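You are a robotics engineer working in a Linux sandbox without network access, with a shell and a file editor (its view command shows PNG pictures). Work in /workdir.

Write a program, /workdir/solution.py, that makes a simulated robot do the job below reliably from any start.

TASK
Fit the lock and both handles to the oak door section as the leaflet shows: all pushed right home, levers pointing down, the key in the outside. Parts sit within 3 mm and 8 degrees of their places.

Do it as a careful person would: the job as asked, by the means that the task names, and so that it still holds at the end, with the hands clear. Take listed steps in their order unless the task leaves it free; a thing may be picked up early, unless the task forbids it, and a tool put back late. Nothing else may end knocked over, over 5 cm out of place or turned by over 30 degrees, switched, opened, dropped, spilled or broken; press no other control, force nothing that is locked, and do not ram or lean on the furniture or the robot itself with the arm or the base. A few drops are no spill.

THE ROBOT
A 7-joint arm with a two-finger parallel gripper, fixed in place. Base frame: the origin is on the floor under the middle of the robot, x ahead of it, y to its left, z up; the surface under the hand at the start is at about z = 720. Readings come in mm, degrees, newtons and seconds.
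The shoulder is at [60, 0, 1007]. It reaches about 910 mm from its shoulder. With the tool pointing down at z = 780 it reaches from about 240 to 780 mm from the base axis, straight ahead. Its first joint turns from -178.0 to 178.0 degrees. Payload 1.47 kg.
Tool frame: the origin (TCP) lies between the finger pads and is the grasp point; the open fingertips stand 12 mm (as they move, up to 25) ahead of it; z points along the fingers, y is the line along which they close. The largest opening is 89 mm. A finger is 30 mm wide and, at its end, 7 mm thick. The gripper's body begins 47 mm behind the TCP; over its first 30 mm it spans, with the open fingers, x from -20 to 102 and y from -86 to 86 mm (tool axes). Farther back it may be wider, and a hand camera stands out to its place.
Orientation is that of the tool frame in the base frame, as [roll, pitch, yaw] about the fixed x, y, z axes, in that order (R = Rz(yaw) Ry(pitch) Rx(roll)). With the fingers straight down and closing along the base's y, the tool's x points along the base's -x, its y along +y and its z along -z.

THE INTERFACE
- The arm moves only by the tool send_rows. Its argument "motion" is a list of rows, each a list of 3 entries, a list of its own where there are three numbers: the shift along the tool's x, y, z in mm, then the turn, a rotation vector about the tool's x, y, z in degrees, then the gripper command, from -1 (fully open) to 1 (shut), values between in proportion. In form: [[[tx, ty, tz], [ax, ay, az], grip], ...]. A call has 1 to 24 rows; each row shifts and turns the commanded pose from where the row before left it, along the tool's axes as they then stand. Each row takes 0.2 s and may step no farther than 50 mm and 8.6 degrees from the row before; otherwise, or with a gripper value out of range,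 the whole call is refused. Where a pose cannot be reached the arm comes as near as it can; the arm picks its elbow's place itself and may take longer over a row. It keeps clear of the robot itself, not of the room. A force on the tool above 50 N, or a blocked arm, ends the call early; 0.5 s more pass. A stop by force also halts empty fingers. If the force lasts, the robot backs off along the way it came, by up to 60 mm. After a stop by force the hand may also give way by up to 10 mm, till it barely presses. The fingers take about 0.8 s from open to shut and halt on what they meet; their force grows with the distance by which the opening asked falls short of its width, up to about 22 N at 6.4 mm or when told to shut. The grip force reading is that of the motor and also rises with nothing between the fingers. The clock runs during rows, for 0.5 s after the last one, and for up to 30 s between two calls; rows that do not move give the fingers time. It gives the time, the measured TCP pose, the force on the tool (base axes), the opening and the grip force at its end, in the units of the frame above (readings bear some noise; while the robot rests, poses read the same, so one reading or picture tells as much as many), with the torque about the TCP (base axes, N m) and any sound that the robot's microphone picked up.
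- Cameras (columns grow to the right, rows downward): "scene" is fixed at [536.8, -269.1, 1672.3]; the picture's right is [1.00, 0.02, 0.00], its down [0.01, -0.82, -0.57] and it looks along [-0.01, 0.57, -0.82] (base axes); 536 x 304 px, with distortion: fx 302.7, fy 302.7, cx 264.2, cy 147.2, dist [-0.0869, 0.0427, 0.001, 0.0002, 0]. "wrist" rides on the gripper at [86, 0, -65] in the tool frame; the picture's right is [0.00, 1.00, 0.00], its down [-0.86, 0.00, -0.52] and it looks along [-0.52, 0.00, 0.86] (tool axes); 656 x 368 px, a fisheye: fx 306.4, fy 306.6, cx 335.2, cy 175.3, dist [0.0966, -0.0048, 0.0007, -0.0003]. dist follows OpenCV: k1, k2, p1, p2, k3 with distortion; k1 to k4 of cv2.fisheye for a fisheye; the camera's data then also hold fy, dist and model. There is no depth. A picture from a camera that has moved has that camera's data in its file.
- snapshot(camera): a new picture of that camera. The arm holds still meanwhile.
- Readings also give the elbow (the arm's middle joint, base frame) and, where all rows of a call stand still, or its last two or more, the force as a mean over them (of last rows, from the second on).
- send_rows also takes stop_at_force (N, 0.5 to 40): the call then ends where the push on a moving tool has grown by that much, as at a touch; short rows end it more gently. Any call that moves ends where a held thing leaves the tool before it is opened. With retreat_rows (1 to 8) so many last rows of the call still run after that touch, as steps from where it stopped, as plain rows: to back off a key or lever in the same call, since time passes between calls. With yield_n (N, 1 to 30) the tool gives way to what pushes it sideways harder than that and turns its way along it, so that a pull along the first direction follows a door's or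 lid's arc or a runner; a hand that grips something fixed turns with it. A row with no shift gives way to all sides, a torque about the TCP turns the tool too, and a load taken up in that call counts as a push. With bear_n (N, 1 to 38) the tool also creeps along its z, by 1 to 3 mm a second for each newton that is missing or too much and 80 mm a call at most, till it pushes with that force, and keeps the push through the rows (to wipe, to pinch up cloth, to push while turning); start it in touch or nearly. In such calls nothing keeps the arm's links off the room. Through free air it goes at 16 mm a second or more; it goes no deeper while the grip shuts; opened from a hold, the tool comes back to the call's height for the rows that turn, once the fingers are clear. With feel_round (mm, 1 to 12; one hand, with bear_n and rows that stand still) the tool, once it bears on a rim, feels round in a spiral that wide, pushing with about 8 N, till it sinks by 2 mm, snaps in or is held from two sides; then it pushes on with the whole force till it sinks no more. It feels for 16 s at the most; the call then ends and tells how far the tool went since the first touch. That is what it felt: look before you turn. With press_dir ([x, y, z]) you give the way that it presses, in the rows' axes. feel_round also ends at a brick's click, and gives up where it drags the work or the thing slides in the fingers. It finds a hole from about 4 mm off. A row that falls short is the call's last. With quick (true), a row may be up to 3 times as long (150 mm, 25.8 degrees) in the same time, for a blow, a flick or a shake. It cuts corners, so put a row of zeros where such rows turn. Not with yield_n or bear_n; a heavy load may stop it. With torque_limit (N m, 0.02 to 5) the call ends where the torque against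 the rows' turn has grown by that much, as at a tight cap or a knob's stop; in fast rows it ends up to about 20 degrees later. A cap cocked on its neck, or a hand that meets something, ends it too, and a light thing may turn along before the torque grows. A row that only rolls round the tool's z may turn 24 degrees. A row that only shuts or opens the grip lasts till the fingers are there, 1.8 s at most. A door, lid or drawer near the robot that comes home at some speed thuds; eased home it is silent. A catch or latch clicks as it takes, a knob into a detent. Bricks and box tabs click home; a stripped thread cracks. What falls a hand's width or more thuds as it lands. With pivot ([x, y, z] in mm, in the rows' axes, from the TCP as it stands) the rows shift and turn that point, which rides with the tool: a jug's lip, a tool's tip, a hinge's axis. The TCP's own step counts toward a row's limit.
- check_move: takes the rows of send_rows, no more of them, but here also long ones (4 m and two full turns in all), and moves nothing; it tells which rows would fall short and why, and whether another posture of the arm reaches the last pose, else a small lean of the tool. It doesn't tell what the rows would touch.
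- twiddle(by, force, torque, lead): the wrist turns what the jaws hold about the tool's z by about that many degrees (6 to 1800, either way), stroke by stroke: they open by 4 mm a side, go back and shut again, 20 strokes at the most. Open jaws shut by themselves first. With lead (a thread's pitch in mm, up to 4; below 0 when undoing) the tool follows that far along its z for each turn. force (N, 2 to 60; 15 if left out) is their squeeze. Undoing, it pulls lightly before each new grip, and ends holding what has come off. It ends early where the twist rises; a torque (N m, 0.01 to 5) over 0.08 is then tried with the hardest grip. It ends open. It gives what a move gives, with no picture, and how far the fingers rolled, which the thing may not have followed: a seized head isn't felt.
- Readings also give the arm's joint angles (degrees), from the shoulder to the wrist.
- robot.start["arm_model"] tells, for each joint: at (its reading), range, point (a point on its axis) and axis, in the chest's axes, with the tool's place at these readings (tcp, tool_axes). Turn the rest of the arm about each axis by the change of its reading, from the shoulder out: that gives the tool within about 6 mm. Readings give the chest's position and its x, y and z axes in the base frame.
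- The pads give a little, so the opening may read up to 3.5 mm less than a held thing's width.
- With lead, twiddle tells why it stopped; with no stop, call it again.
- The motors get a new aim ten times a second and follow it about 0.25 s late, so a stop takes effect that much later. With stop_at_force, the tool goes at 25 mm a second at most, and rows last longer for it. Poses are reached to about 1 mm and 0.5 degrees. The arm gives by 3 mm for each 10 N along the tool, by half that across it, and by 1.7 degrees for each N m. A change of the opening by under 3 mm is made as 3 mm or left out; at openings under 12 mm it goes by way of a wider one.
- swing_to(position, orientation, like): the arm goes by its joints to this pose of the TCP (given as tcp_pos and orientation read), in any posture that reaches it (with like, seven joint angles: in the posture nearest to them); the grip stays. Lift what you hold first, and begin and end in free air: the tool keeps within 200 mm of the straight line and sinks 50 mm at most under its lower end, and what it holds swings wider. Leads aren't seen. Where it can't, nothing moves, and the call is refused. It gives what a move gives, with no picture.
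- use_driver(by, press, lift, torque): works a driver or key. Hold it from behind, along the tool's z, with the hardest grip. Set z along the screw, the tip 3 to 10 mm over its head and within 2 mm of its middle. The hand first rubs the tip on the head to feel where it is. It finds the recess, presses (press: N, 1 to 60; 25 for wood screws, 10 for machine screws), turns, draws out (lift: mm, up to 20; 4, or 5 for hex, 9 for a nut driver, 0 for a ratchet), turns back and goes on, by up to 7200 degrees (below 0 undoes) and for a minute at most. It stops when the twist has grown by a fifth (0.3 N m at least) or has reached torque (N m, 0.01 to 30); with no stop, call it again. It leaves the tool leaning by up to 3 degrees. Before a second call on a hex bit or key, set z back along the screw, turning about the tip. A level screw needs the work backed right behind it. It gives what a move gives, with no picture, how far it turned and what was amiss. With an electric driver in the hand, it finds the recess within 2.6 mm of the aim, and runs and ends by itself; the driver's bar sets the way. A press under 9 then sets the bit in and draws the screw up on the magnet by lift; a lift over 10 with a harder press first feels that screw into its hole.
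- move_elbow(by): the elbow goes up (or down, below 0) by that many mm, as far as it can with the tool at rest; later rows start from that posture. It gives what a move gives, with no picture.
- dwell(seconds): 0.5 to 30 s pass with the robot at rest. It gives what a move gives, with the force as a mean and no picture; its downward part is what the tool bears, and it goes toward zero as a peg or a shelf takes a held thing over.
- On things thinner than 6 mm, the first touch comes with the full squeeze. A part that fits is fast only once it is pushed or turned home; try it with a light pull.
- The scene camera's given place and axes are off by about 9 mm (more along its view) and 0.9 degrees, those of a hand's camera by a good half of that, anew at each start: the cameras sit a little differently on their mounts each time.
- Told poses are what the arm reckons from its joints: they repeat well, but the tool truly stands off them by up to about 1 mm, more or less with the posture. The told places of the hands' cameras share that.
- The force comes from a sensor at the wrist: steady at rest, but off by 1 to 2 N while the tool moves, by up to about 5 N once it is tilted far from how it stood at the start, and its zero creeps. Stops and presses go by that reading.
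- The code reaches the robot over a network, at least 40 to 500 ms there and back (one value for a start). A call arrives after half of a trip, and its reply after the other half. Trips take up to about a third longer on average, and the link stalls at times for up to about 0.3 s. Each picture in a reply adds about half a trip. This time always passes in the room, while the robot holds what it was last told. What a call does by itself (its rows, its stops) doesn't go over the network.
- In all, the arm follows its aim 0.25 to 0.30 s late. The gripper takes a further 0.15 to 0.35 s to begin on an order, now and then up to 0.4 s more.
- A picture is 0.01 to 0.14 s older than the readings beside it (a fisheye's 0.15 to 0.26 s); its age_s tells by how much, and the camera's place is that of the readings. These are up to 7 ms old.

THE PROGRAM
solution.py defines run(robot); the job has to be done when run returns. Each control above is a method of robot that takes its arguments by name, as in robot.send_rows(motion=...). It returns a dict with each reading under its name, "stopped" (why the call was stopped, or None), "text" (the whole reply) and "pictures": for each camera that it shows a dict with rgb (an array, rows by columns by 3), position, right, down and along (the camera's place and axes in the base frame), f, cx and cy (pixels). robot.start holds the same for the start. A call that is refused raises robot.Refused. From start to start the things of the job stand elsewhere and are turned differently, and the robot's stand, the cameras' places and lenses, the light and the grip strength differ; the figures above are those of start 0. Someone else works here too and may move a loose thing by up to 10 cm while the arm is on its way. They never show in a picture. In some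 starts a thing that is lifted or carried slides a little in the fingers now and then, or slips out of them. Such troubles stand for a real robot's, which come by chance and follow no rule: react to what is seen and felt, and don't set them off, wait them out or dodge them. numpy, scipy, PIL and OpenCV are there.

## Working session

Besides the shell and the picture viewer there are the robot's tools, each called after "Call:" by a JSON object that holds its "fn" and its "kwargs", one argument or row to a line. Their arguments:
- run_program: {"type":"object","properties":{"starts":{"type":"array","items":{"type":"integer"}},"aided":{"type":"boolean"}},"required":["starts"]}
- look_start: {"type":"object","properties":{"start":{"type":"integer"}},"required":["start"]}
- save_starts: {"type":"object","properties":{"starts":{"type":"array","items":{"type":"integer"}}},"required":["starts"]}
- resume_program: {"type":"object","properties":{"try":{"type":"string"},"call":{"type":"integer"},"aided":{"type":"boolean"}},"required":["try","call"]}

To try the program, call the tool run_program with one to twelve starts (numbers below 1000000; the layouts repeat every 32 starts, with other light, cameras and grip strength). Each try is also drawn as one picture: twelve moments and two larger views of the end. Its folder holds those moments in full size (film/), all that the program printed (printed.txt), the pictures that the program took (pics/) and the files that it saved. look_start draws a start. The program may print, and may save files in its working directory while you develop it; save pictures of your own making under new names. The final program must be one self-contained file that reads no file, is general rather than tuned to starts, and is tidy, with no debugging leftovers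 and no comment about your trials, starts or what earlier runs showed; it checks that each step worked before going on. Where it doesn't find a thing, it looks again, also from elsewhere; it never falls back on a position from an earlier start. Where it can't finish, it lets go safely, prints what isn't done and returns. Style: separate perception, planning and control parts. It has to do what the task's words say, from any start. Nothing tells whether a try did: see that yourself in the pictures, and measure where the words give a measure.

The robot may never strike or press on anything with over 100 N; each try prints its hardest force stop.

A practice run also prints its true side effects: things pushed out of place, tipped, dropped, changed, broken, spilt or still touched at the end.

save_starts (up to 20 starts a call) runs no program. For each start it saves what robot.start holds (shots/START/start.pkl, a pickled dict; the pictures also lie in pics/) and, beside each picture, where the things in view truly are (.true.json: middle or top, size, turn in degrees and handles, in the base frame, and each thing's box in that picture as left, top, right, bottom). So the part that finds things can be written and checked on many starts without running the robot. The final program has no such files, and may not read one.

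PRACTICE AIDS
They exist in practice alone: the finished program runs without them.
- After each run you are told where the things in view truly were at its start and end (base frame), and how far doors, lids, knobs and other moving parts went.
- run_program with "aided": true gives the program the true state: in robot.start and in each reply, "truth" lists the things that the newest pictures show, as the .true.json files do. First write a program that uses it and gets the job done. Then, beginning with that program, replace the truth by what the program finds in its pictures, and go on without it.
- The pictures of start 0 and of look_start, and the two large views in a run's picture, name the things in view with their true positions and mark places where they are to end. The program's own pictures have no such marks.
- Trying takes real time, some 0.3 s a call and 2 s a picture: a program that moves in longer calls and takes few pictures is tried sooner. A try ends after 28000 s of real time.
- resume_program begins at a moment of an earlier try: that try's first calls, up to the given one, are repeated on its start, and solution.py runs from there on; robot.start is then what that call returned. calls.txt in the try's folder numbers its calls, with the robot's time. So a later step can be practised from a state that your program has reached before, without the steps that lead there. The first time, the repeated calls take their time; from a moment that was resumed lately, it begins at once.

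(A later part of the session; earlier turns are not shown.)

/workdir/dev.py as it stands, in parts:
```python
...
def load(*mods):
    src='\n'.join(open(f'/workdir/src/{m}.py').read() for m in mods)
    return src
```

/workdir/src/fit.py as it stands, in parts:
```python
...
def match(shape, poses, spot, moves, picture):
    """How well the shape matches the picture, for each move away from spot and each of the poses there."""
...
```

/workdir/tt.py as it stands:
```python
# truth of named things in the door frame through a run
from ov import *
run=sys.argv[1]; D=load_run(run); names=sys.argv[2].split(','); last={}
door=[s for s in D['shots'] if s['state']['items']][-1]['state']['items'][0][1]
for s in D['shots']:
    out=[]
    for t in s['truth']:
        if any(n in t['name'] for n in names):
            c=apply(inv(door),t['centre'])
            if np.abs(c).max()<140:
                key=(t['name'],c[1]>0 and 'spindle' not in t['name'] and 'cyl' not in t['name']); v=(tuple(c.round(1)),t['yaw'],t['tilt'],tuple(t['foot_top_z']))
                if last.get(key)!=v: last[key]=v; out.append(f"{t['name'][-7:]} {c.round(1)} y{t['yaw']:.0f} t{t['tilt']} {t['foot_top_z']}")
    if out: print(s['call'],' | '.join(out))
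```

```bash
cd /workdir; W=150 ./lg 042_start5 575 1025 "confirm\|reg \|anchor" | sed 's/keyhol[01] [^ ]* [^ ]*//g; s/rose[01] [^ ]* [^ ]*//g; s/lock0 [^ ]* [^ ]*//g; s/cylind0 [^ ]* [^ ]*//g; s/  */ /g' | head -130
```

```text
[578] slide stop 9.0 short F [ 0.1 -0.9 -0.5]
[579] press 10 moved [-0.6 7.1 0.9] left [ 0.4 3. -0.7]
[585] inspect 2 spindl0 0.53 -1.0(-0.4) PROUD [] LOST [] 1s
[585] == lever at [-35. 168. 14.] clock 1451 cpu 109 wall 1315
[593] review 3 lock b 0.72 d0.5/0 lever 0.58 d0.8/1 1s
[593] plan st[-165. -236. 123.] c6.7 take 25/75 0.0 leave 59/-21 0.8 sh0 1s
[599] review 2 0s
[611] held 0.51 w18.9 [-0. 0.2 -0.3 0. 0.2 -0. ] err [-1.2 -0.5 -0.6] 
[613] held 0.61 w18.9 [-0.2 0.4 -0.5 -0.3 -0.1 0.3] err [-0.9 -0.9 -0.1] 
[613] picked F [-0.4 -0.4 -1.6]
[613] carry st[-165. -236. 123.] c2.5 take - leave 59/-21 0.8 sh0
[617] held 0.54 w18.9 [-2.2 0. -1. 0.1 0.7 3.7] err [-1.2 0.2 -1.7] SLID
[617] aim [-0.9 0.3 -0.4] [ 0. 0.2 -0.2]
[619] held 0.60 w18.9 [ 0. -0. 0. 0. -0. -0.] err [-1.2 0.2 -1.1] 
[619] aim [-1.1 0.6 -0.3] [-0. 0.2 -0.1]
[623] lead -1.5 -> 0.6 F [-0.4 -0.5 -0.9] off [-1.1 0.6 -0.3]
[627] == lever at [-143. -218. 71.] clock 1582 cpu 113 wall 1410
[635] review 3 lever 0.56 d0.4/0 1s
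[635] plan HOME0 c0.0 take 0/70 0.0 leave 0/-78 0.0 sh0 1s
[647] held 0.45 w18.9 [-0.2 -0.2 -0. -0.3 -0.1 0. ] err [-0.2 0.5 0.1] 
[649] held 0.57 w18.9 [-0. 0.2 -0. 0.1 -0.1 0. ] err [-0.3 0.2 -0.1] 
[649] picked F [-0.8 -0.1 -2. ]
[649] carry HOME0 c0.0 take - leave 0/-78 0.0 sh0
[652] held 0.55 w18.9 [ 0.1 -0.1 0.1 -0. -0. -0.1] err [-0.8 -1.6 0.5] 
[660] touch 0.6 3.10 
[662] stop: row 4: the held thing left the tool; the commanded pose is now the measured one F [-0.5 0.4 -0.3] []
[663] SETBACK the lever slipped from the fingers
[663] == lever at [-212. -176. 16.] clock 1674 cpu 116 wall 1487
[670] review 3 cylind 0.71 d0.4/0 lever 0.58 d0.5/1 2s
[670] plan st[-83. 235. 123.] c6.8 take 31/19 0.7 leave 52/47 0.0 sh0 2s
[678] review 2 lock b 0.68 d0.7/0 0s
[690] held 0.59 w18.2 [-0.4 0.1 0.1 0.3 0.2 0.6] err [2.5 0.2 0.9] 
[692] held 0.56 w18.2 [ 0.6 0.1 0. -0.1 -0. -0.7] err [2.4 0.1 1.8] 
[692] picked F [-0.4 0.2 -1.9]
[692] carry st[-83. 235. 123.] c1.3 take - leave 52/47 0.0 sh0
[695] held 0.69 w18.2 [-1.4 0.6 -4. -0.5 0.2 0.7] err [-0.5 -1.2 -1.6] SLID
[695] aim [-0.2 -0.5 -0.6] [ 0.1 0.3 -0.1]
[697] held 0.69 w18.2 [-0. -0. 0. -0. 0. 0.] err [-0.4 -0.9 -1.3] 
[697] aim [-0.1 -0.4 -0.8] [ 0.1 0.3 -0. ]
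[701] lead -1.5 -> 1.5 F [-0.1 1.3 -0.1] off [-0.1 -0.4 -0.8]
[705] == lever at [-112. 242. 72.] clock 1807 cpu 122 wall 1589
[715] review 3 lock b 0.67 d0.3/0 lever 0.61 d0.8/0 1s
[715] plan HOME0 c0.0 take 0/144 0.0 leave 0/-78 0.0 sh0 1s
[726] held 0.49 w18.9 [-0.2 -0.4 -0.1 -0.4 0. 0. ] err [-1.6 -1. 0. ] 
[728] held 0.51 w18.9 [ 0.1 0.4 -0.1 0.3 0. -0. ] err [-1.3 -1.2 -0.6] 
[728] picked F [-1.1 -0.2 -2.1]
[728] carry HOME0 c0.0 take - leave 0/-78 0.0 sh0
[733] held 0.37 w18.9 [-0.1 -7.3 12.3 -2.7 -0.1 -0.1] err [ 0.7 -10.9 -5.3] SLID
[737] touch 0.6 -0.10 
[741] held 0.19 w18.9 [ 0. 0.3 -0.1 -0. 0. 0. ] err [ -0.1 -10.5 -9.9] 
[741] aim [ 0.2 -0.1 25. ] [ 0.1 -0. 0. ]
[743] held 0.30 w18.9 [-0. 0.2 -0.1 -0. 0. 0. ] err [ -0.5 -10.5 -9.5] 
[743] aim [-0.1 0.1 24.9] [0.1 0.1 0. ]
[746] lead 15.0 -> 15.5 F [-0.4 -0.1 -1.5] off [-0.1 0.1 24.9]
[757] touch 2 None 
[760] held 0.34 w18.9 [-0.1 0.3 0.2 0.3 -0. -0. ] err [-0.4 -9.7 -9.7] 
[776] touch 0.6 None 
[780] held 0.18 w18.9 [-0. 0.5 0.1 0.1 -0.1 -0. ] err [ -0.5 -9.3 -10.1] 
[780] aim [-0. -0.1 -0.1] [0.1 0. 0.1]
[782] held 0.23 w18.9 [-0. -0. -0.1 -0. 0. 0. ] err [ -1.3 -9.3 -10.3] 
[782] aim [-0.1 0.2 -0.1] [0.1 0.1 0.1]
[785] held 0.35 w18.9 [ 0. 0.1 -0.1 0.2 0. -0. ] err [ -0.5 -8.7 -10.1] 
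[801] touch 0.6 None 
[805] held 0.21 w18.9 [ 0. 0.3 0.4 0.4 -0.1 -0.1] err [ -0.6 -8.7 -10. ] 
[805] aim [-0.2 0.1 -0.2] [0.1 0.1 0.1]
[807] held 0.24 w18.9 [-0. -0.2 -0.1 -0.2 0.1 0. ] err [-1.5 -9.1 -9.8] 
[807] aim [-0.3 0. -0.4] [0.1 0.1 0. ]
[810] held 0.36 w18.9 [-0. -0.1 -0.2 -0.2 0.1 0. ] err [ -1.4 -9.2 -10.6] 
[826] touch 0.6 None 
[830] held 0.23 w18.9 [ 0.1 0.3 0.3 0.4 -0.1 -0.1] err [ -0.5 -8.5 -10.6] 
[830] aim [ 0. 0.2 -0.3] [ 0.1 0. -0. ]
[832] held 0.25 w18.9 [-0. -0.2 -0.5 -0.2 0.1 0.1] err [ -0.6 -8.5 -10.4] 
[832] aim [-0.1 0.2 -0.2] [0.1 0.1 0. ]
[835] held 0.35 w18.9 [ 0. -0.2 -0. -0. 0.1 -0. ] err [-1. -8.9 -9.7] 
[851] touch 0.6 None 
[855] held 0.23 w18.9 [-0. 0.3 0.3 0.3 -0.1 0. ] err [ -0.9 -8.1 -10.6] 
[855] aim [-0.2 -0.2 -0.2] [0.1 0. 0. ]
[856] lead 28.0 -> 28.9 F [ 0. 0.1 -1.4] off [-0.2 -0.2 -0.2]
[857] held 0.24 w18.9 [-0. -0.1 -0.2 -0.2 0.1 0. ] err [-1.1 -9.4 -9.6] 
[857] aim [-0.2 -0.2 -0. ] [0.1 0. 0. ]
[858] SETBACK the lever doesn't stay put in the fingers
[859] held 0.24 w18.9 [-0.1 0.2 0.2 0.1 -0.1 0.1] err [ -1.4 -8.3 -10.7] 
[863] held 0.36 w18.9 [ 0.1 0.6 1.4 1.3 0. -0. ] err [-4.2 4.7 -9.2] 
[863] aim [-0.2 -0.1 -0.4] [0.1 0. 0.1]
[865] held 0.34 w18.9 [-0.1 0.3 -0.4 -0.2 -0.1 0. ] err [-4.1 4.3 -9.9] 
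[865] aim [ 0. -0.3 -0.4] [0.1 0. 0. ]
[868] lead -1.5 -> 44.2 F [ 0.3 -0.3 0.2] off [ 0. -0.3 -0.4]
[870] held 0.31 w18.9 [ 0.1 0.5 0.2 -0.1 0. 0. ] err [-4.5 4.4 -8.8] 
[872] lead 34.6 -> 45.2 F [ 0.1 -0.2 0.1] off [-0.5 -0.8 -0.4]
[873] lead 47.7 -> 46.8 F [-0.5 0.2 -1.3] off [-0.5 -0.8 -0.4]
[874] held 0.30 w18.9 [ 0.1 0.4 -0.3 -0.2 0. -0.1] err [-4.4 4.6 -9.9] 
[876] lead 34.8 -> 45.1 F [-0. 0.1 -0. ] off [ 0.6 0.1 -0.4]
[877] lead 47.6 -> 46.7 F [-0.2 0.4 -1.4] off [ 0.6 0.1 -0.4]
[878] held 0.30 w18.9 [ 0.1 -1. -0.3 -0.9 0.1 0. ] err [-4.7 5.7 -9.7] 
[881] lead -1.5 -> 35.3 F [-0.1 -0.2 0.3] off [ 0.5 -0.9 -0.4]
[883] held 0.30 w18.9 [ 0. -0.2 -0.2 -0.2 0.1 0.1] err [-5.3 5.6 -9.6] 
[885] lead 25.2 -> 35.0 F [-0.4 0.2 -0.1] off [-0.4 0.2 -0.4]
[887] held 0.29 w18.9 [-0. -0.3 -0. 0. 0. -0. ] err [ -5.6 5.6 -10.3] 
[889] lead 25.4 -> 35.1 F [-0.8 0.2 0.3] off [ 0. -0.3 -0.4]
[890] lead 37.6 -> 36.7 F [-1.1 0.1 -1.9] off [ 0. -0.3 -0.4]
[891] held 0.32 w18.9 [-0.1 -0.1 0.2 0. -0.1 -0.1] err [-4.7 5.9 -9.8] 
[893] lead 24.7 -> 35.7 F [ 0.5 1.5 -0.1] off [ 0. -0.3 -0.4]
[895] held 0.31 w18.9 [-0.1 0.2 0.1 0.1 -0. -0. ] err [-5.2 5.3 -9.4] 
[897] lead 26.3 -> 34.8 F [0.2 0.8 0.5] off [-0.5 -0. -0.4]
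[899] held 0.31 w18.9 [-0.1 0.4 -0.1 -0.1 -0.1 -0. ] err [-6.1 5.8 -9.4] 
[901] lead 25.3 -> 34.8 F [-0.2 0.2 0.1] off [-0.9 0.4 -0.4]
[903] held 0.31 w18.9 [-0.1 -0.2 -0.3 0.1 -0. -0. ] err [-5.4 6.4 -9. ] 
[906] held 0.29 w18.9 [-0.1 0.6 0.5 0.4 -0. 0. ] err [-4.1 4.9 -9.7] 
[906] aim [-2.1 -1. -0.4] [0.1 0. 0.4]
[908] held 0.30 w18.9 [ 0.1 0.3 0. 0.5 -0. -0. ] err [-4.7 4.5 -9.5] 
[908] aim [-2.2 -0.8 -0.5] [0. 0. 0.3]
[911] lead -1.5 -> 44.3 F [ 0.2 -0.2 0.5] off [-2.2 -0.8 -0.5]
[913] held 0.30 w18.9 [0. 0.2 0.2 0.2 0. 0. ] err [ -4. 4.9 -10.1] 
[915] lead 34.6 -> 45.2 F [0.6 0. 0.3] off [-2.8 -1.2 -0.5]
[917] held 0.30 w18.9 [-0. 0.2 0.1 0.1 -0. 0. ] err [-3.4 4.4 -9.8] 
[919] lead 36.0 -> 45.4 F [ 0.5 -0.2 0.6] off [-2.3 -1.5 -0.5]
[921] held 0.29 w18.9 [ 0.2 -0.8 -0.4 -0.7 0.1 -0. ] err [-5. 4.9 -8.9] 
[923] lead 35.7 -> 44.0 F [0.4 0.2 0.2] off [-1.7 -1.7 -0.5]
[925] held 0.28 w18.9 [-0.1 -0.2 -0.1 -0.6 0. 0. ] err [-5.8 5.7 -9.3] 
[927] lead 34.4 -> 35.3 F [-1.1 0.8 1.8] off [-1.1 -1.9 -0.5]
[928] lead -1.5 -> 35.2 F [-0.3 0.3 0.4] off [-1.1 -1.9 -0.5]
[930] held 0.30 w18.9 [ 0.2 -0.2 -0.1 0. 0.1 0.1] err [-5.4 4.8 -8.8] 
[932] lead 26.1 -> 35.7 F [-0.5 0.1 0.2] off [-0. -1. -0.5]
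[934] held 0.30 w18.9 [-0.1 -0.1 -0.1 0. -0. 0.1] err [-5.5 5.9 -9.5] 
[936] lead 26.3 -> 35.6 F [-0.4 -0.1 0.1] off [ 0.6 -1. -0.5]
[938] held 0.30 w18.9 [-0.1 -0.3 0. -0.1 -0.1 0. ] err [ -5.5 5.4 -10. ] 
[940] lead 25.7 -> 35.8 F [-0.5 -0.1 0.4] off [ 0.6 -0.4 -0.5]
[942] held 0.29 w18.9 [-0.1 -0.1 -0.1 -0.1 -0.1 -0.1] err [-6.2 6. -9.5] 
[944] lead 26.4 -> 36.1 F [-0.6 0.3 -0.1] off [ 1.1 -0. -0.5]
[946] held 0.32 w18.9 [-0.1 -0.2 -0.1 -0. -0.1 0. ] err [-5.6 5.6 -9.6] 
```

```bash
cd /workdir; python3 ov.py 042_start5 728 733 741 859 cols=2 && python3 tt.py 042_start5 "steel lever" | sed -n 1,8p | cut -c1-150; python3 - <<'EOF'
import pickle
D=pickle.load(open('/workdir/runs/042_start5/dev.pkl','rb'))
for s in D['shots']:
    if s['call'] in(726,728,733,741): print(s['call'],s['T'][:3,3].round(1),[ (t['centre'],t['tilt'],t['foot_top_z']) for t in s['truth'] if t['name']=='steel lever'])
EOF
```

```text
652 l lever [  0.8 -43.6 -27.3] y-45 t1 [820.0, 945.0]
665 l lever [   0.2  -62.7 -130.3] y-45 t12 [712.0, 846.0]
733 l lever [   0.2  -66.9 -129.3] y-45 t9 [714.0, 846.0] | l lever [ -0.6 -42.1  -7.3] y-45 t9 [836.0, 968.0]
741 l lever [  -0.5  -63.4 -130.3] y-45 t12 [712.0, 846.0] | l lever [ 36.2 -97.3 -92.3] y-45 t7 [751.0, 882.0]
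743 l lever [  -0.5  -63.4 -130.3] y-45 t12 [712.0, 846.0] | l lever [ 36.2 -78.9 -68.3] y-45 t7 [776.0, 907.0]
760 l lever [  0.1 -34.4 -17.3] y-45 t6 [827.0, 957.0]
780 l lever [ 37.  -98.  -92.3] y-45 t7 [752.0, 882.0]
782 l lever [ 36.9 -79.6 -92.3] y-44 t7 [752.0, 882.0]
726 [254.4 451.5 848.8] [([557.0, 319.0, 779.0], 12, [712.0, 846.0]), ([263.0, 458.0, 791.0], 0, [729.0, 853.0])]
728 [254.2 451.3 923.4] [([557.0, 319.0, 779.0], 12, [712.0, 846.0]), ([263.0, 458.0, 866.0], 0, [804.0, 929.0])]
733 [551.1 325.1 940.8] [([560.0, 316.0, 780.0], 9, [714.0, 846.0]), ([542.0, 333.0, 902.0], 9, [836.0, 968.0])]
741 [617.1 310.3 851.1] [([557.0, 318.0, 779.0], 12, [712.0, 846.0]), ([607.0, 320.0, 817.0], 7, [751.0, 882.0])]
```

View /workdir/ov.png

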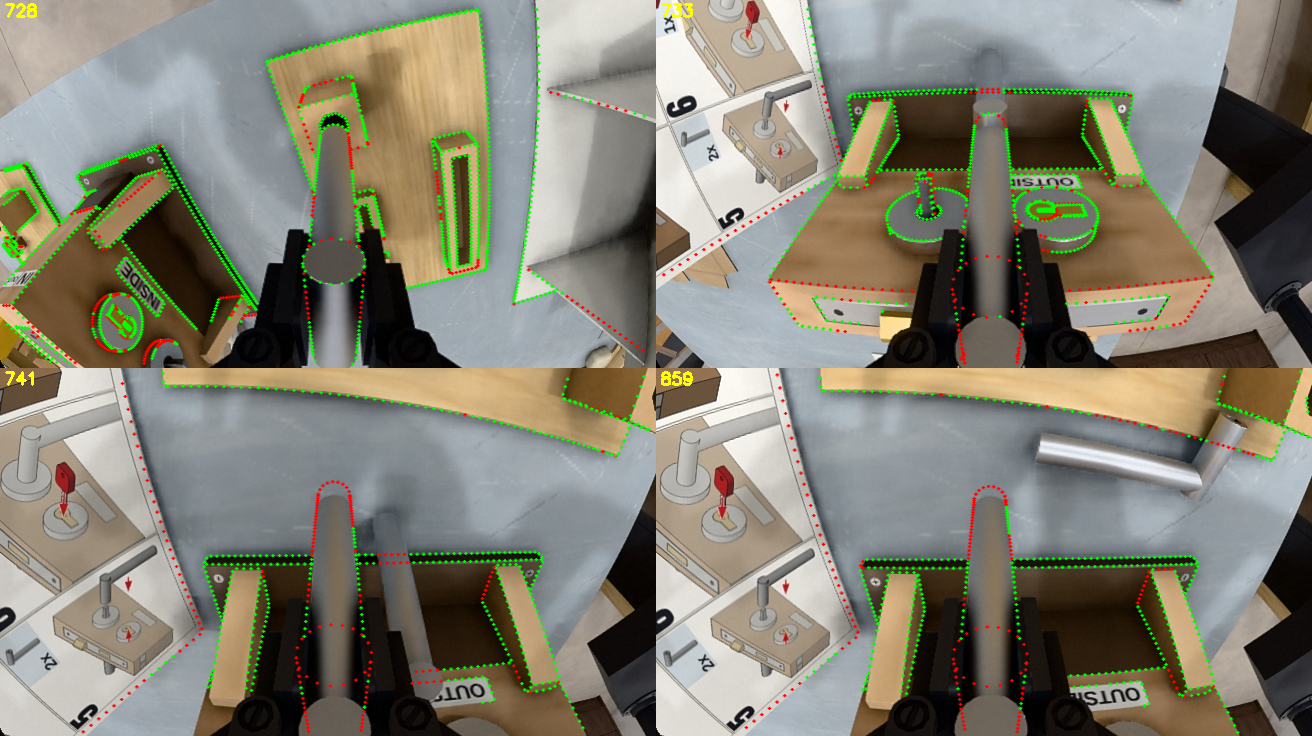

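```bash
cd /workdir; W=200 ./lg 042_start5 950 1040 | head -20; python3 - <<'EOF'
import pickle,numpy as np
np.set_printoptions(suppress=True,precision=0,linewidth=160)
D=pickle.load(open('/workdir/runs/042_start5/dev.pkl','rb'))
print([s['call'] for s in D['shots'] if s['call']>950][:40])
D=pickle.load(open('/workdir/runs/042_start3/dev.pkl','rb'))
for s in D['shots']:
    if s['call']>630 or 495<s['call']<506: print(s['call'],s['T'][:3,3],s['q'])
EOF
sed -n 652,664p runs/042_start3/calls.txt
```

```text
[953]    stop: None F [ 0.  -0.3 -0.1] ['heard: thud']
[966]  inspect 4 keyhol1 0.67 -0.9(-0.8) keyhol0 0.58 -0.2(0.4) cylind0 0.67 0.8(1.6) spindl0 0.56 10.2(10.2) rose1 0.67 0.0(-0.1) rose0 0.69 0.3(0.5) PROUD ['spindle'] LOST [] 2s
[966]  push spindle 10
[973]   press 10 moved [  0.7 -18.3  -0.3] left [-0.3  0.1  0.5]
[986]  inspect 4 keyhol1 0.67 -0.9(-0.8) keyhol0 0.59 -0.2(0.4) cylind0 0.69 0.8(1.6) spindl0 0.57 -0.5(-0.4) rose1 0.68 0.1(-0.1) rose0 0.67 0.3(0.5) PROUD [] LOST [] 2s
[986] == lever at [-138.  129.   52.] clock 2395 cpu 140 wall 2124
[994]  review 3 lock b 0.72 d0.8/0 lever 0.12 d10.6/4 GONE 1s
[1001]  review 6 lock b 0.72 d0.5/0 0s
[1001]  found lever 0.57 [-172.  116.    9.] lever 0.57 [-172.  116.    9.] 7s
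[1001] SETBACK something is not where it was
[1001] == lever at [-172.  116.    9.] clock 2447 cpu 149 wall 2167
[1011]  review 3 lever 0.58 d0.2/0 lever 0.58 d0.2/0 1s
[1011]  plan NONE 2s
[1011] SETBACK there is no way to take the lever
[1011] == lever at [-172.  116.    9.] clock 2494 cpu 153 wall 2198
[1022]  review 3 lever 0.58 d0.3/0 lever 0.56 d0.1/0 1s
[1022]  plan NONE 2s
[1022] SETBACK there is no way to take the lever
[1022] == lever at [-172.  116.    9.] clock 2542 cpu 157 wall 2230
[1033]  review 3 lever 0.54 d0.3/0 lever 0.55 d0.3/0 2s
[959, 961, 964, 966, 970, 979, 981, 984, 986, 989, 992, 994, 997, 999, 1001, 1005, 1009, 1011, 1016, 1020, 1022, 1027, 1031, 1033, 1038, 1042, 1044, 1049, 1053, 1055, 1060, 1064, 1066, 1071, 1075, 1077, 1081, 1084, 1087, 1092]
496 [371. 131. 794.] [ 102.  -19. -102.  177.  -20.  -26.  149.]
500 [ 496. -205.  773.] [  6.  74. -47.  56.  19. 112. 145.]
502 [ 499. -206.  770.] [  4.  75. -47.  54.  19. 113. 145.]
635 [433.  18. 879.] [ 38. -12. -36. 143.  -9.  49. -80.]
639 [ 420. -387. 1031.] [  8.  10. -62. 102.  17.  69. -59.]
641 [ 420. -167. 1030.] [ 14. -28. -35. 130. -14.  65. -13.]
643 [ 420.   73. 1029.] [ 24. -29.  -9. 136.  -8.  64.  18.]
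645 [ 421.  294. 1030.] [ 32.  -8.   9. 117.  -5.  64.  43.]
647 [ 492.  293. 1002.] [ 27.  -8.  13. 130. -40.  34.  69.]
649 [ 493.   73. 1004.] [ 22. -29. -13. 152. -32.  23.  35.]
652 [ 493. -167. 1004.] [ 26. -34. -51. 146. -24.  23.  -8.]
654 [ 492. -387. 1003.] [ 53. -37. -92. 117. -18.  34. -35.]
652 1698.3 s snapshot
653 1703.3 s send_rows
654 1703.8 s snapshot
655 1722.3 s send_rows
656 1728.2 s send_rows
657 1731.9 s send_rows
658 1735.2 s send_rows
659 1737.4 s send_rows
660 1739.4 s send_rows
661 1741.2 s send_rows
662 1744.4 s send_rows
```

```bash
cd /workdir; for r in 0 3 5; do head -3 runs/042_start$r/calls.txt; done; python3 - <<'EOF'
import pickle,numpy as np,glob
np.set_printoptions(suppress=True,precision=0,linewidth=160)
for d in sorted(glob.glob('/workdir/runs/042_start*')):
    D=pickle.load(open(d+'/dev.pkl','rb')); Q=np.array([s['q'] for s in D['shots']])
    print(d[-8:],'first',Q[0],'|q3| pct',np.percentile(np.abs(Q[:,2]),[50,75,90,100]),'q2min',Q[:,1].min(),'q4max',Q[:,3].max(),'q6min',Q[:,5].min(),'q7',np.abs(Q[:,6]).max())
EOF
python3 ov.py 042_start5 1005 1009 1011 997 cols=2
```

```text
1 3.2 s swing_to
2 4.8 s send_rows
3 5.0 s snapshot
1 3.7 s swing_to
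2 5.4 s send_rows
3 5.9 s snapshot
1 3.7 s swing_to
2 5.5 s send_rows
3 6.0 s snapshot
2_start0 first [ 53. -20.   2. 117.   1.  61.  -1.] |q3| pct [ 27.  50.  77. 100.] q2min -21.9 q4max 150.0 q6min -13.8 q7 157.8
2_start3 first [ 54. -20.   1. 118.   0.  61.  -0.] |q3| pct [ 15.  34.  51. 128.] q2min -37.4 q4max 181.0 q6min -39.1 q7 167.3
2_start5 first [ 53. -20.   1. 117.   1.  62.  -1.] |q3| pct [23. 39. 49. 76.] q2min -35.8 q4max 152.6 q6min 16.1 q7 175.3
2_start7 first [ 54. -20.   1. 118.   0.  61.  -0.] |q3| pct [ 45.  70.  91. 139.] q2min -40.3 q4max 155.4 q6min 14.3 q7 169.9
2_start8 first [ 54. -20.   1. 117.   0.  61.   0.] |q3| pct [37. 55. 71. 97.] q2min -40.4 q4max 155.1 q6min 16.7 q7 167.4
2_start9 first [ 55. -20.  -0. 118.  -0.  61.   0.] |q3| pct [ 24.  55. 116. 144.] q2min -50.2 q4max 161.8 q6min 5.1 q7 175.8
```

View /workdir/ov.png

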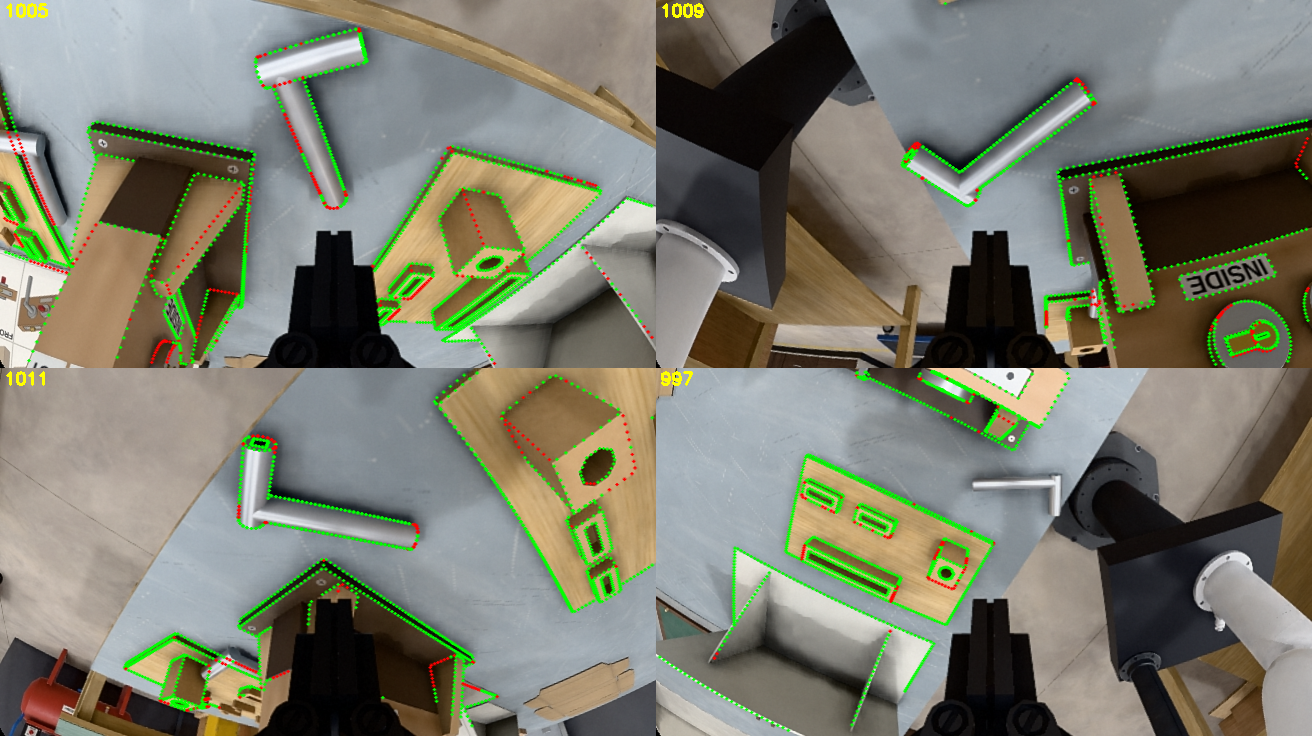

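```bash
cd /workdir; W=150 ./lg 042_start9 535 800 "confirm\|reg \|anchor\|inspect" | head -90; ./lg 042_start7 375 440 | cut -c1-140 | head -20
```

```text
[537]  push rose 10
[545]   slide stop 5.9 short F [0.1 0.2 0.1]
[546]   press 10 moved [0.7 8.6 0.7] left [-0.4  3.  -0.4]
[552] == lever at [-139. -102.   20.] clock 1178 cpu 100 wall 1129
[559]  review 3 cylind 0.72 d0.5/0 lever 0.48 d0.3/0 1s
[559]  plan st[-131. -240.  123.] c8.4 take 38/104 1.3 leave 59/75 0.8 sh0 1s
[565]  review 2  0s
[577]  held 0.47 w18.8 [-0.2  0.3 -0.1  0.2  0.2  0.4] err [-0.8  0.1  0.1] 
[579]  held 0.53 w18.8 [-0.1  0.1 -0.1 -0.1 -0.1  0.1] err [-0.4  0.5  0.8] 
[579]  picked F [-0.3  0.7 -1.5]
[579]  carry st[-131. -240.  123.] c2.6 take - leave 59/75 0.9 sh0
[582]  held 0.53 w18.4 [-6.9 -0.1 -0.9 -0.4  0.8  7.9] err [-0.4  0.7  0.3] SLID
[582]   aim [-0.7 -0.3  0.3] [-0.   0.   0.1]
[584]  held 0.58 w18.4 [-0.1  0.1 -0.1 -0.1 -0.   0. ] err [-0.3  0.4 -0.2] 
[584]   aim [-0.9 -0.5 -0.1] [0.  0.1 0.2]
[588]   lead -1.5 -> 1.1 F [0.6 1.5 0.4] off [-0.9 -0.5 -0.1]
[592] == lever at [-152. -220.   72.] clock 1278 cpu 105 wall 1204
[601]  review 3 cylind 0.65 d0.8/0 lever 0.57 d1.3/0 1s
[601]  plan HOME0 c0.0 take 0/163 0.0 leave 0/-86 0.0 sh0 1s
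[612]  held 0.47 w18.8 [-0.3 -0.3 -0.1 -0.4 -0.   0.2] err [-0.1  1.   0.8] 
[614]  held 0.51 w18.8 [ 0.   0.1 -0.   0.1 -0.2  0.1] err [0.5 0.4 0.4] 
[614]  picked F [-0.4  1.5 -0.7]
[614]  carry HOME0 c0.0 take - leave 0/-87 0.0 sh0
[616]    stop: row 9: the held thing left the tool; the commanded pose is now the measured one F [-0.6  1.3  0.1] ['heard: thud']
[616] SETBACK the arm was stopped on its way
[616] SETBACK the lever slipped from the fingers
[616] == lever at [-171.  175.   10.] clock 1339 cpu 107 wall 1249
[625]  review 3 lock b 0.67 d0.4/0 lever 0.53 d0.7/1 1s
[625]  plan st[-167. -162.  122.] c7.3 take 38/-154 1.2 leave 52/-154 0.0 sh0 1s
[631]  review 2  0s
[645]  held 0.57 w18.8 [ 0.  -0.1  0.1  0.1  0.  -0.2] err [-1.5 -2.3  1.3] 
[647]  held 0.48 w18.8 [-0.3 -0.1 -1.2  0.  -0.1  0.1] err [-0.3 -0.8  1. ] 
[647]  picked F [-0.8  1.4 -1.7]
[647]  carry st[-167. -162.  122.] c1.3 take - leave 52/-154 0.0 sh0
[650]  held 0.54 w18.8 [-4.   0.5 -3.1 -0.5 -0.4  5.9] err [ 1.6 -0.7  0.3] SLID
[650]   aim [-0.2  0.1  0.6] [ 0.   0.1 -0.1]
[652]  held 0.57 w18.8 [ 0.   0.1 -0.3 -0.2  0.3 -0. ] err [ 1.3 -0.4  0.7] 
[652]   aim [-0.  -0.1  0.2] [-0.   0.1  0. ]
[654]   lead 51.0 -> 57.6 F [0.3 0.8 0.8] off [-0.  -0.1  0.2]
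[656]  held 0.57 w18.4 [-1.6 -0.   0.2 -0.1  0.2  2. ] err [ 1.8 -1.1  0.2] SLID
[658]   lead 47.7 -> 57.3 F [0.2 1.9 0.5] off [-0.2 -0.6  0.2]
[660]  held 0.56 w18.4 [-0.   0.  -0.1 -0.  -0.  -0. ] err [ 1.7 -0.2  0.8] 
[662]   lead 47.7 -> 57.9 F [0.3 1.7 0.9] off [ 0.5 -0.6  0.2]
[664]  held 0.60 w18.4 [ 0.   0.   0.  -0.   0.1  0. ] err [ 1.4 -1.1  0.1] 
[666]   lead 48.1 -> 57.9 F [0.5 1.6 0.9] off [-0.9 -0.7  0.2]
[668]  held 0.57 w18.4 [-0. -0.  0.  0. -0. -0.] err [ 1.6 -1.3  0.7] 
[670]   lead 48.6 -> 57.6 F [0.6 1.3 0.7] off [-0.2  0.1  0.2]
[672]  held 0.58 w18.4 [-0.   0.  -0.  -0.  -0.1  0. ] err [ 0.9 -0.8  0.2] 
[674]   lead 48.0 -> 57.9 F [0.4 2.  0.7] off [-0.3 -0.5  0.2]
[676]  held 0.58 w18.4 [-0.  0.  0.  0. -0.  0.] err [ 1.7 -0.4  0.1] 
[678]   lead 47.9 -> 58.0 F [0.7 1.4 0.8] off [-0.3 -1.9  0.2]
[680]  held 0.59 w18.4 [-0.   0.  -0.   0.  -0.1  0. ] err [ 1.5 -0.5  0.9] 
[682]   lead 48.9 -> 57.9 F [0.1 1.8 0.3] off [-0.3 -1.2  0.2]
[684]  held 0.55 w18.4 [-0. -0.  0.  0.  0. -0.] err [ 1.4 -1.3  0. ] 
[688]   lead -1.5 -> 2.1 F [0.4 2.1 0.1] off [-0.3 -1.2  0.2]
[692] == lever at [-166. -191.   72.] clock 1510 cpu 113 wall 1391
[700]  review 3 lever 0.53 d1.3/2 1s
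[700]  plan HOME0 c0.0 take 0/-61 0.0 leave 0/-86 0.0 sh0 1s
[713]  held 0.54 w18.8 [-0.1 -0.5  0.1 -0.2 -0.  -0. ] err [ 0.3 -0.5  1. ] 
[715]  held 0.61 w18.8 [ 0.   0.1 -0.   0.  -0.1 -0.1] err [ 0.4 -0.4  0.7] 
[715]  picked F [-0.6  1.3 -1.3]
[715]  carry HOME0 c0.0 take - leave 1/-86 0.0 sh0
[716]    stop: row 9: the held thing left the tool; the commanded pose is now the measured one F [-0.9  1.3  0.2] ['heard: thud']
[716] SETBACK the arm was stopped on its way
[716] SETBACK the lever slipped from the fingers
[732]  review 8 lock b 0.71 d0.8/0 cylind 0.68 d2.3/0 leafle 0.58 d8.1/1 key 0.73 d1.4/0 0s
[732]  found lever 0.57 [-111. -185.   25.] lever 0.58 [-60. -86.  20.] 10s
[732] == lever at [-111. -185.   25.] clock 1603 cpu 127 wall 1475
[739]  review 3 cylind 0.68 d0.3/0 lever 0.56 d0.4/2 lever 0.52 d2.5/2 1s
[739]  plan st[-92. 123.   9.] c16.4 take 8/-114 1.3 leave 8/111 0.6 sh0 4s
[750]  held 0.42 w18.4 [-0.1  0.1 -0.2  0.1  0.2 -0.2] err [-0.5 -1.1  3.2] 
[752]  held 0.47 w18.4 [ 1.  -0.1 -0.2  0.1  0.8  0.3] err [-0.6 -1.4  2. ] 
[752]  picked F [-0.8  1.6 -0.8]
[752]  carry st[-92. 123.   9.] c0.8 take - leave 8/111 0.8 sh0
[757]  held 0.34 w18.4 [ 0.  -0.1  0.1  0.   0.1  0.3] err [-1.   1.3  2.9] 
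[757]   aim [ 0. -0.  0.] [0. 0. 0.]
[759]  held 0.38 w18.4 [ 0.6 -0.1  0.9  0.1  0.6 -0.1] err [0.1 0.2 2.3] 
[759]   aim [ 0. -0. -0.] [0. 0. 0.]
[761]   lead -1.5 -> 3.5 F [0.8 1.7 0.3] off [ 0. -0. -0.]
[763]  held 0.39 w18.4 [-0.   0.   0.  -0.  -0.1  0.1] err [0.6 0.6 2.1] 
[766]  held 0.39 w18.4 [-0.2 -0.1  0.  -0.  -0.   0.4] err [0.1 0.3 2.5] 
[766]   aim [ 0.  0. -0.] [0. 0. 0.]
[768]  held 0.37 w18.4 [ 0.   0.1 -0.1  0.   0.2 -0.2] err [0.3 0.2 2.8] 
[768]   aim [ 0.  0. -0.] [0. 0. 0.]
[770]   lead -1.5 -> 3.8 F [ 0.4  1.  -0.1] off [ 0.  0. -0.]
[772]  held 0.38 w18.4 [ 0.1  0.   0.  -0.   0.  -0.1] err [-0.   0.6  2.8] 
[773] SETBACK the lever does not go in
[774]  held 0.39 w18.4 [-0.2 -0.1  0.1 -0.1 -0.2  0.4] err [-0.3  0.2  2.3] 
[777]  held 0.39 w18.4 [ 0.2  0.1 -0.1 -0.1 -0.  -0.4] err [0.7 0.2 2.4] 
[777]   aim [-0. -0.  0.] [-0.  0.  0.]
[379]  inspect 4 keyhol1 0.51 -0.7(0.4) keyhol0 0.52 0.2(-0.1) cylind0 0.62 -0.1(-0.3) spindl0 0.49 0.3(-0.4) lock0 0.65 -0.0(0.1) PROUD [] 
[379] == rose at [-103.  117.   23.] clock 799 cpu 75 wall 783
[387]  review 3 lock b 0.63 d1.1/0 lever 0.45 d5.2/5 rose 0.44 d1.5/6 1s
[387]  plan NONE 5s
[387] SETBACK there is no way to take the rose
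[387] == rose at [ -81. -125.   25.] clock 820 cpu 81 wall 802
[398]  review 3 rose 0.41 d1.4/1 1s
[398]  plan HOME0 c1.3 take 0/7 0.0 leave 0/-95 0.9 sh1 2s
[412]  picked F [ 0.1  0.4 -0.8]
[412]  carry HOME0 c0.9 take - leave 0/-95 0.9 sh1
[423]   touch 0.6 2.40 
[432]   touch 0.6 2.40 
[436]   aim [-0.3  0.5  0.6] [0.1 0.5 0. ]
[438]   aim [-0.2  0.5  0.8] [0.1 0.4 0. ]
```

```bash
cd /workdir; cat > t48.py <<'EOF'
import glob,re,numpy as np,collections
R=collections.defaultdict(list)
for f in sorted(glob.glob('runs/042_start*/log.txt')+glob.glob('runs/037_start*/log.txt')):
    S=[];kind=None
    def flush():
        if len(S)>2:
            ref=max(s[0] for s in S[:2]); m=min(S[2:]); R[kind].append((round(m[0]/ref,2),m[0],round(m[1],1),f[5:15],m[2]))
    for l in open(f):
        if '==' in l: flush(); S=[]; kind=l.split('== ')[1].split(' at')[0]
        m=re.match(r'\[(\d+)\]  held ([\d.]+).*err \[([^]]*)\]',l)
        if m: S.append((float(m[2]),float(np.linalg.norm(np.array(m[3].split(),float))),int(m[1])))
    flush()
for k,v in R.items(): print(k,len(v),sorted(v)[:5],'min abs',min(x[1] for x in v))
EOF
python3 t48.py; grep -h "aim \[" runs/042_start*/log.txt runs/037_start*/log.txt | sed 's/.*aim \[//; s/\].*//' | awk '{print ($3<0?-$3:$3)}' | sort -n | tail -12 | tr '\n' ' '
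```

```text
lock 15 [(0.89, 0.57, 1.7, '037_start4', 66), (0.9, 0.56, 1.1, '042_start3', 130), (0.92, 0.56, 2.1, '037_start5', 58), (0.93, 0.57, 2.0, '042_start5', 59), (0.94, 0.62, 0.4, '037_start3', 99)] min abs 0.45
cylinder 12 [(0.77, 0.48, 1.3, '042_start7', 142), (0.87, 0.6, 1.2, '037_start3', 144), (0.88, 0.57, 1.0, '037_start4', 180), (0.89, 0.55, 0.7, '037_start6', 144), (0.91, 0.59, 0.6, '042_start0', 177)] min abs 0.48
spindle 12 [(0.8, 0.28, 2.0, '042_start7', 215), (0.81, 0.34, 0.7, '037_start3', 221), (0.84, 0.36, 0.9, '042_start3', 288), (0.88, 0.38, 1.4, '037_start6', 208), (0.88, 0.42, 1.4, '042_start8', 236)] min abs 0.28
keyhole plate 23 [(0.81, 0.51, 0.2, '037_start6', 271), (0.82, 0.49, 1.3, '042_start7', 276), (0.83, 0.49, 0.2, '037_start4', 605), (0.83, 0.52, 1.2, '037_start2', 378), (0.84, 0.54, 1.2, '042_start0', 304)] min abs 0.49
rose 35 [(0.73, 0.37, 0.6, '037_start2', 436), (0.78, 0.4, 1.4, '042_start7', 486), (0.78, 0.43, 2.0, '037_start2', 468), (0.79, 0.44, 1.2, '042_start9', 399), (0.79, 0.49, 1.3, '037_start6', 392)] min abs 0.37
lever 36 [(0.35, 0.18, 13.7, '042_start5', 780), (0.55, 0.27, 2.0, '042_start7', 627), (0.56, 0.27, 3.0, '042_start7', 707), (0.57, 0.33, 3.5, '037_start2', 860), (0.58, 0.32, 4.7, '037_start6', 535)] min abs 0.18
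key 8 [(0.84, 0.43, 0.5, '042_start9', 1110), (0.86, 0.43, 1.0, '037_start4', 936), (0.92, 0.49, 0.3, '037_start2', 1181), (0.92, 0.49, 0.4, '042_start0', 854), (0.93, 0.4, 1.7, '042_start7', 796)] min abs 0.4
1.5 1.6 1.6 1.6 1.6 1.8 1.9 1.9 2 2.4 24.9 25. 
```

```bash
cd /workdir && ls && wc -l src/*.py && cat build.py
```

```text
bak
build.py
cal0.pkl
cal1.pkl
corr0.npy
dev.py
door0.npy
e1.py
e2.py
e3.py
e4.py
ed.py
fin.py
lab.py
lg
lv
mont.py
mount0.npy
o1.txt
o2.txt
old
ov.png
ov.py
oz.py
pics
pm.py
rect.py
rt.py
runs
shots
show.py
sm
solution.py
src
start0
t1.py
t10.py
t11.py
t12.py
t13.py
t2.py
t20.py
t21.py
t22.py
t23.py
t24.py
t25.py
t26.py
t27.py
t28.py
t29.py
t3.py
t30.py
t31.py
t32.py
t33.py
t34.py
t35.py
t36.py
t37.py
t38.py
t39.py
t4.py
t40.py
t41.py
t42.py
t43.py
t44.py
t45.py
t46.py
t47.py
t48.py
t5.py
t6.py
t7.py
t8.py
t9.py
tt.py
v
x20.py
x21.py
x22.py
x23.py
x24.py
x25.py
x26.py
xraw.py
    97 src/arm.py
   166 src/cam.py
   100 src/debug.py
   113 src/fit.py
    82 src/geo.py
   123 src/grips.py
   342 src/job.py
    60 src/kin.py
    73 src/kinds.py
   156 src/models.py
   390 src/plan.py
   324 src/scene.py
   184 src/shape.py
  2210 total
import sys,pickle,base64,zlib
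# build.py final | build.py dev [stop=N] [run=DIR call=N]
MODS='geo shape models cam fit kinds scene kin grips plan arm job'.split()
src='\n\n'.join(open(f'src/{m}.py').read().rstrip('\n')+'\n' for m in MODS)
kw=dict(a.split('=') for a in sys.argv[2:])
if sys.argv[1]=='dev':
    res=None
    if 'run' in kw:
        D=pickle.load(open(f"runs/{kw['run']}/dev.pkl",'rb')); R=dict(D['states'][int(kw['call'])],start=D['start'])
        R['bench']=R['bench'].round(1)
        res=base64.b64encode(zlib.compress(pickle.dumps(R))).decode()
    src+=f"\nRESUME={res!r}\nSTOP={kw.get('stop')}\n"+open('src/debug.py').read()
    if 'extra' in kw: src+=open(kw['extra']).read()
open('solution.py','w').write(src)
```

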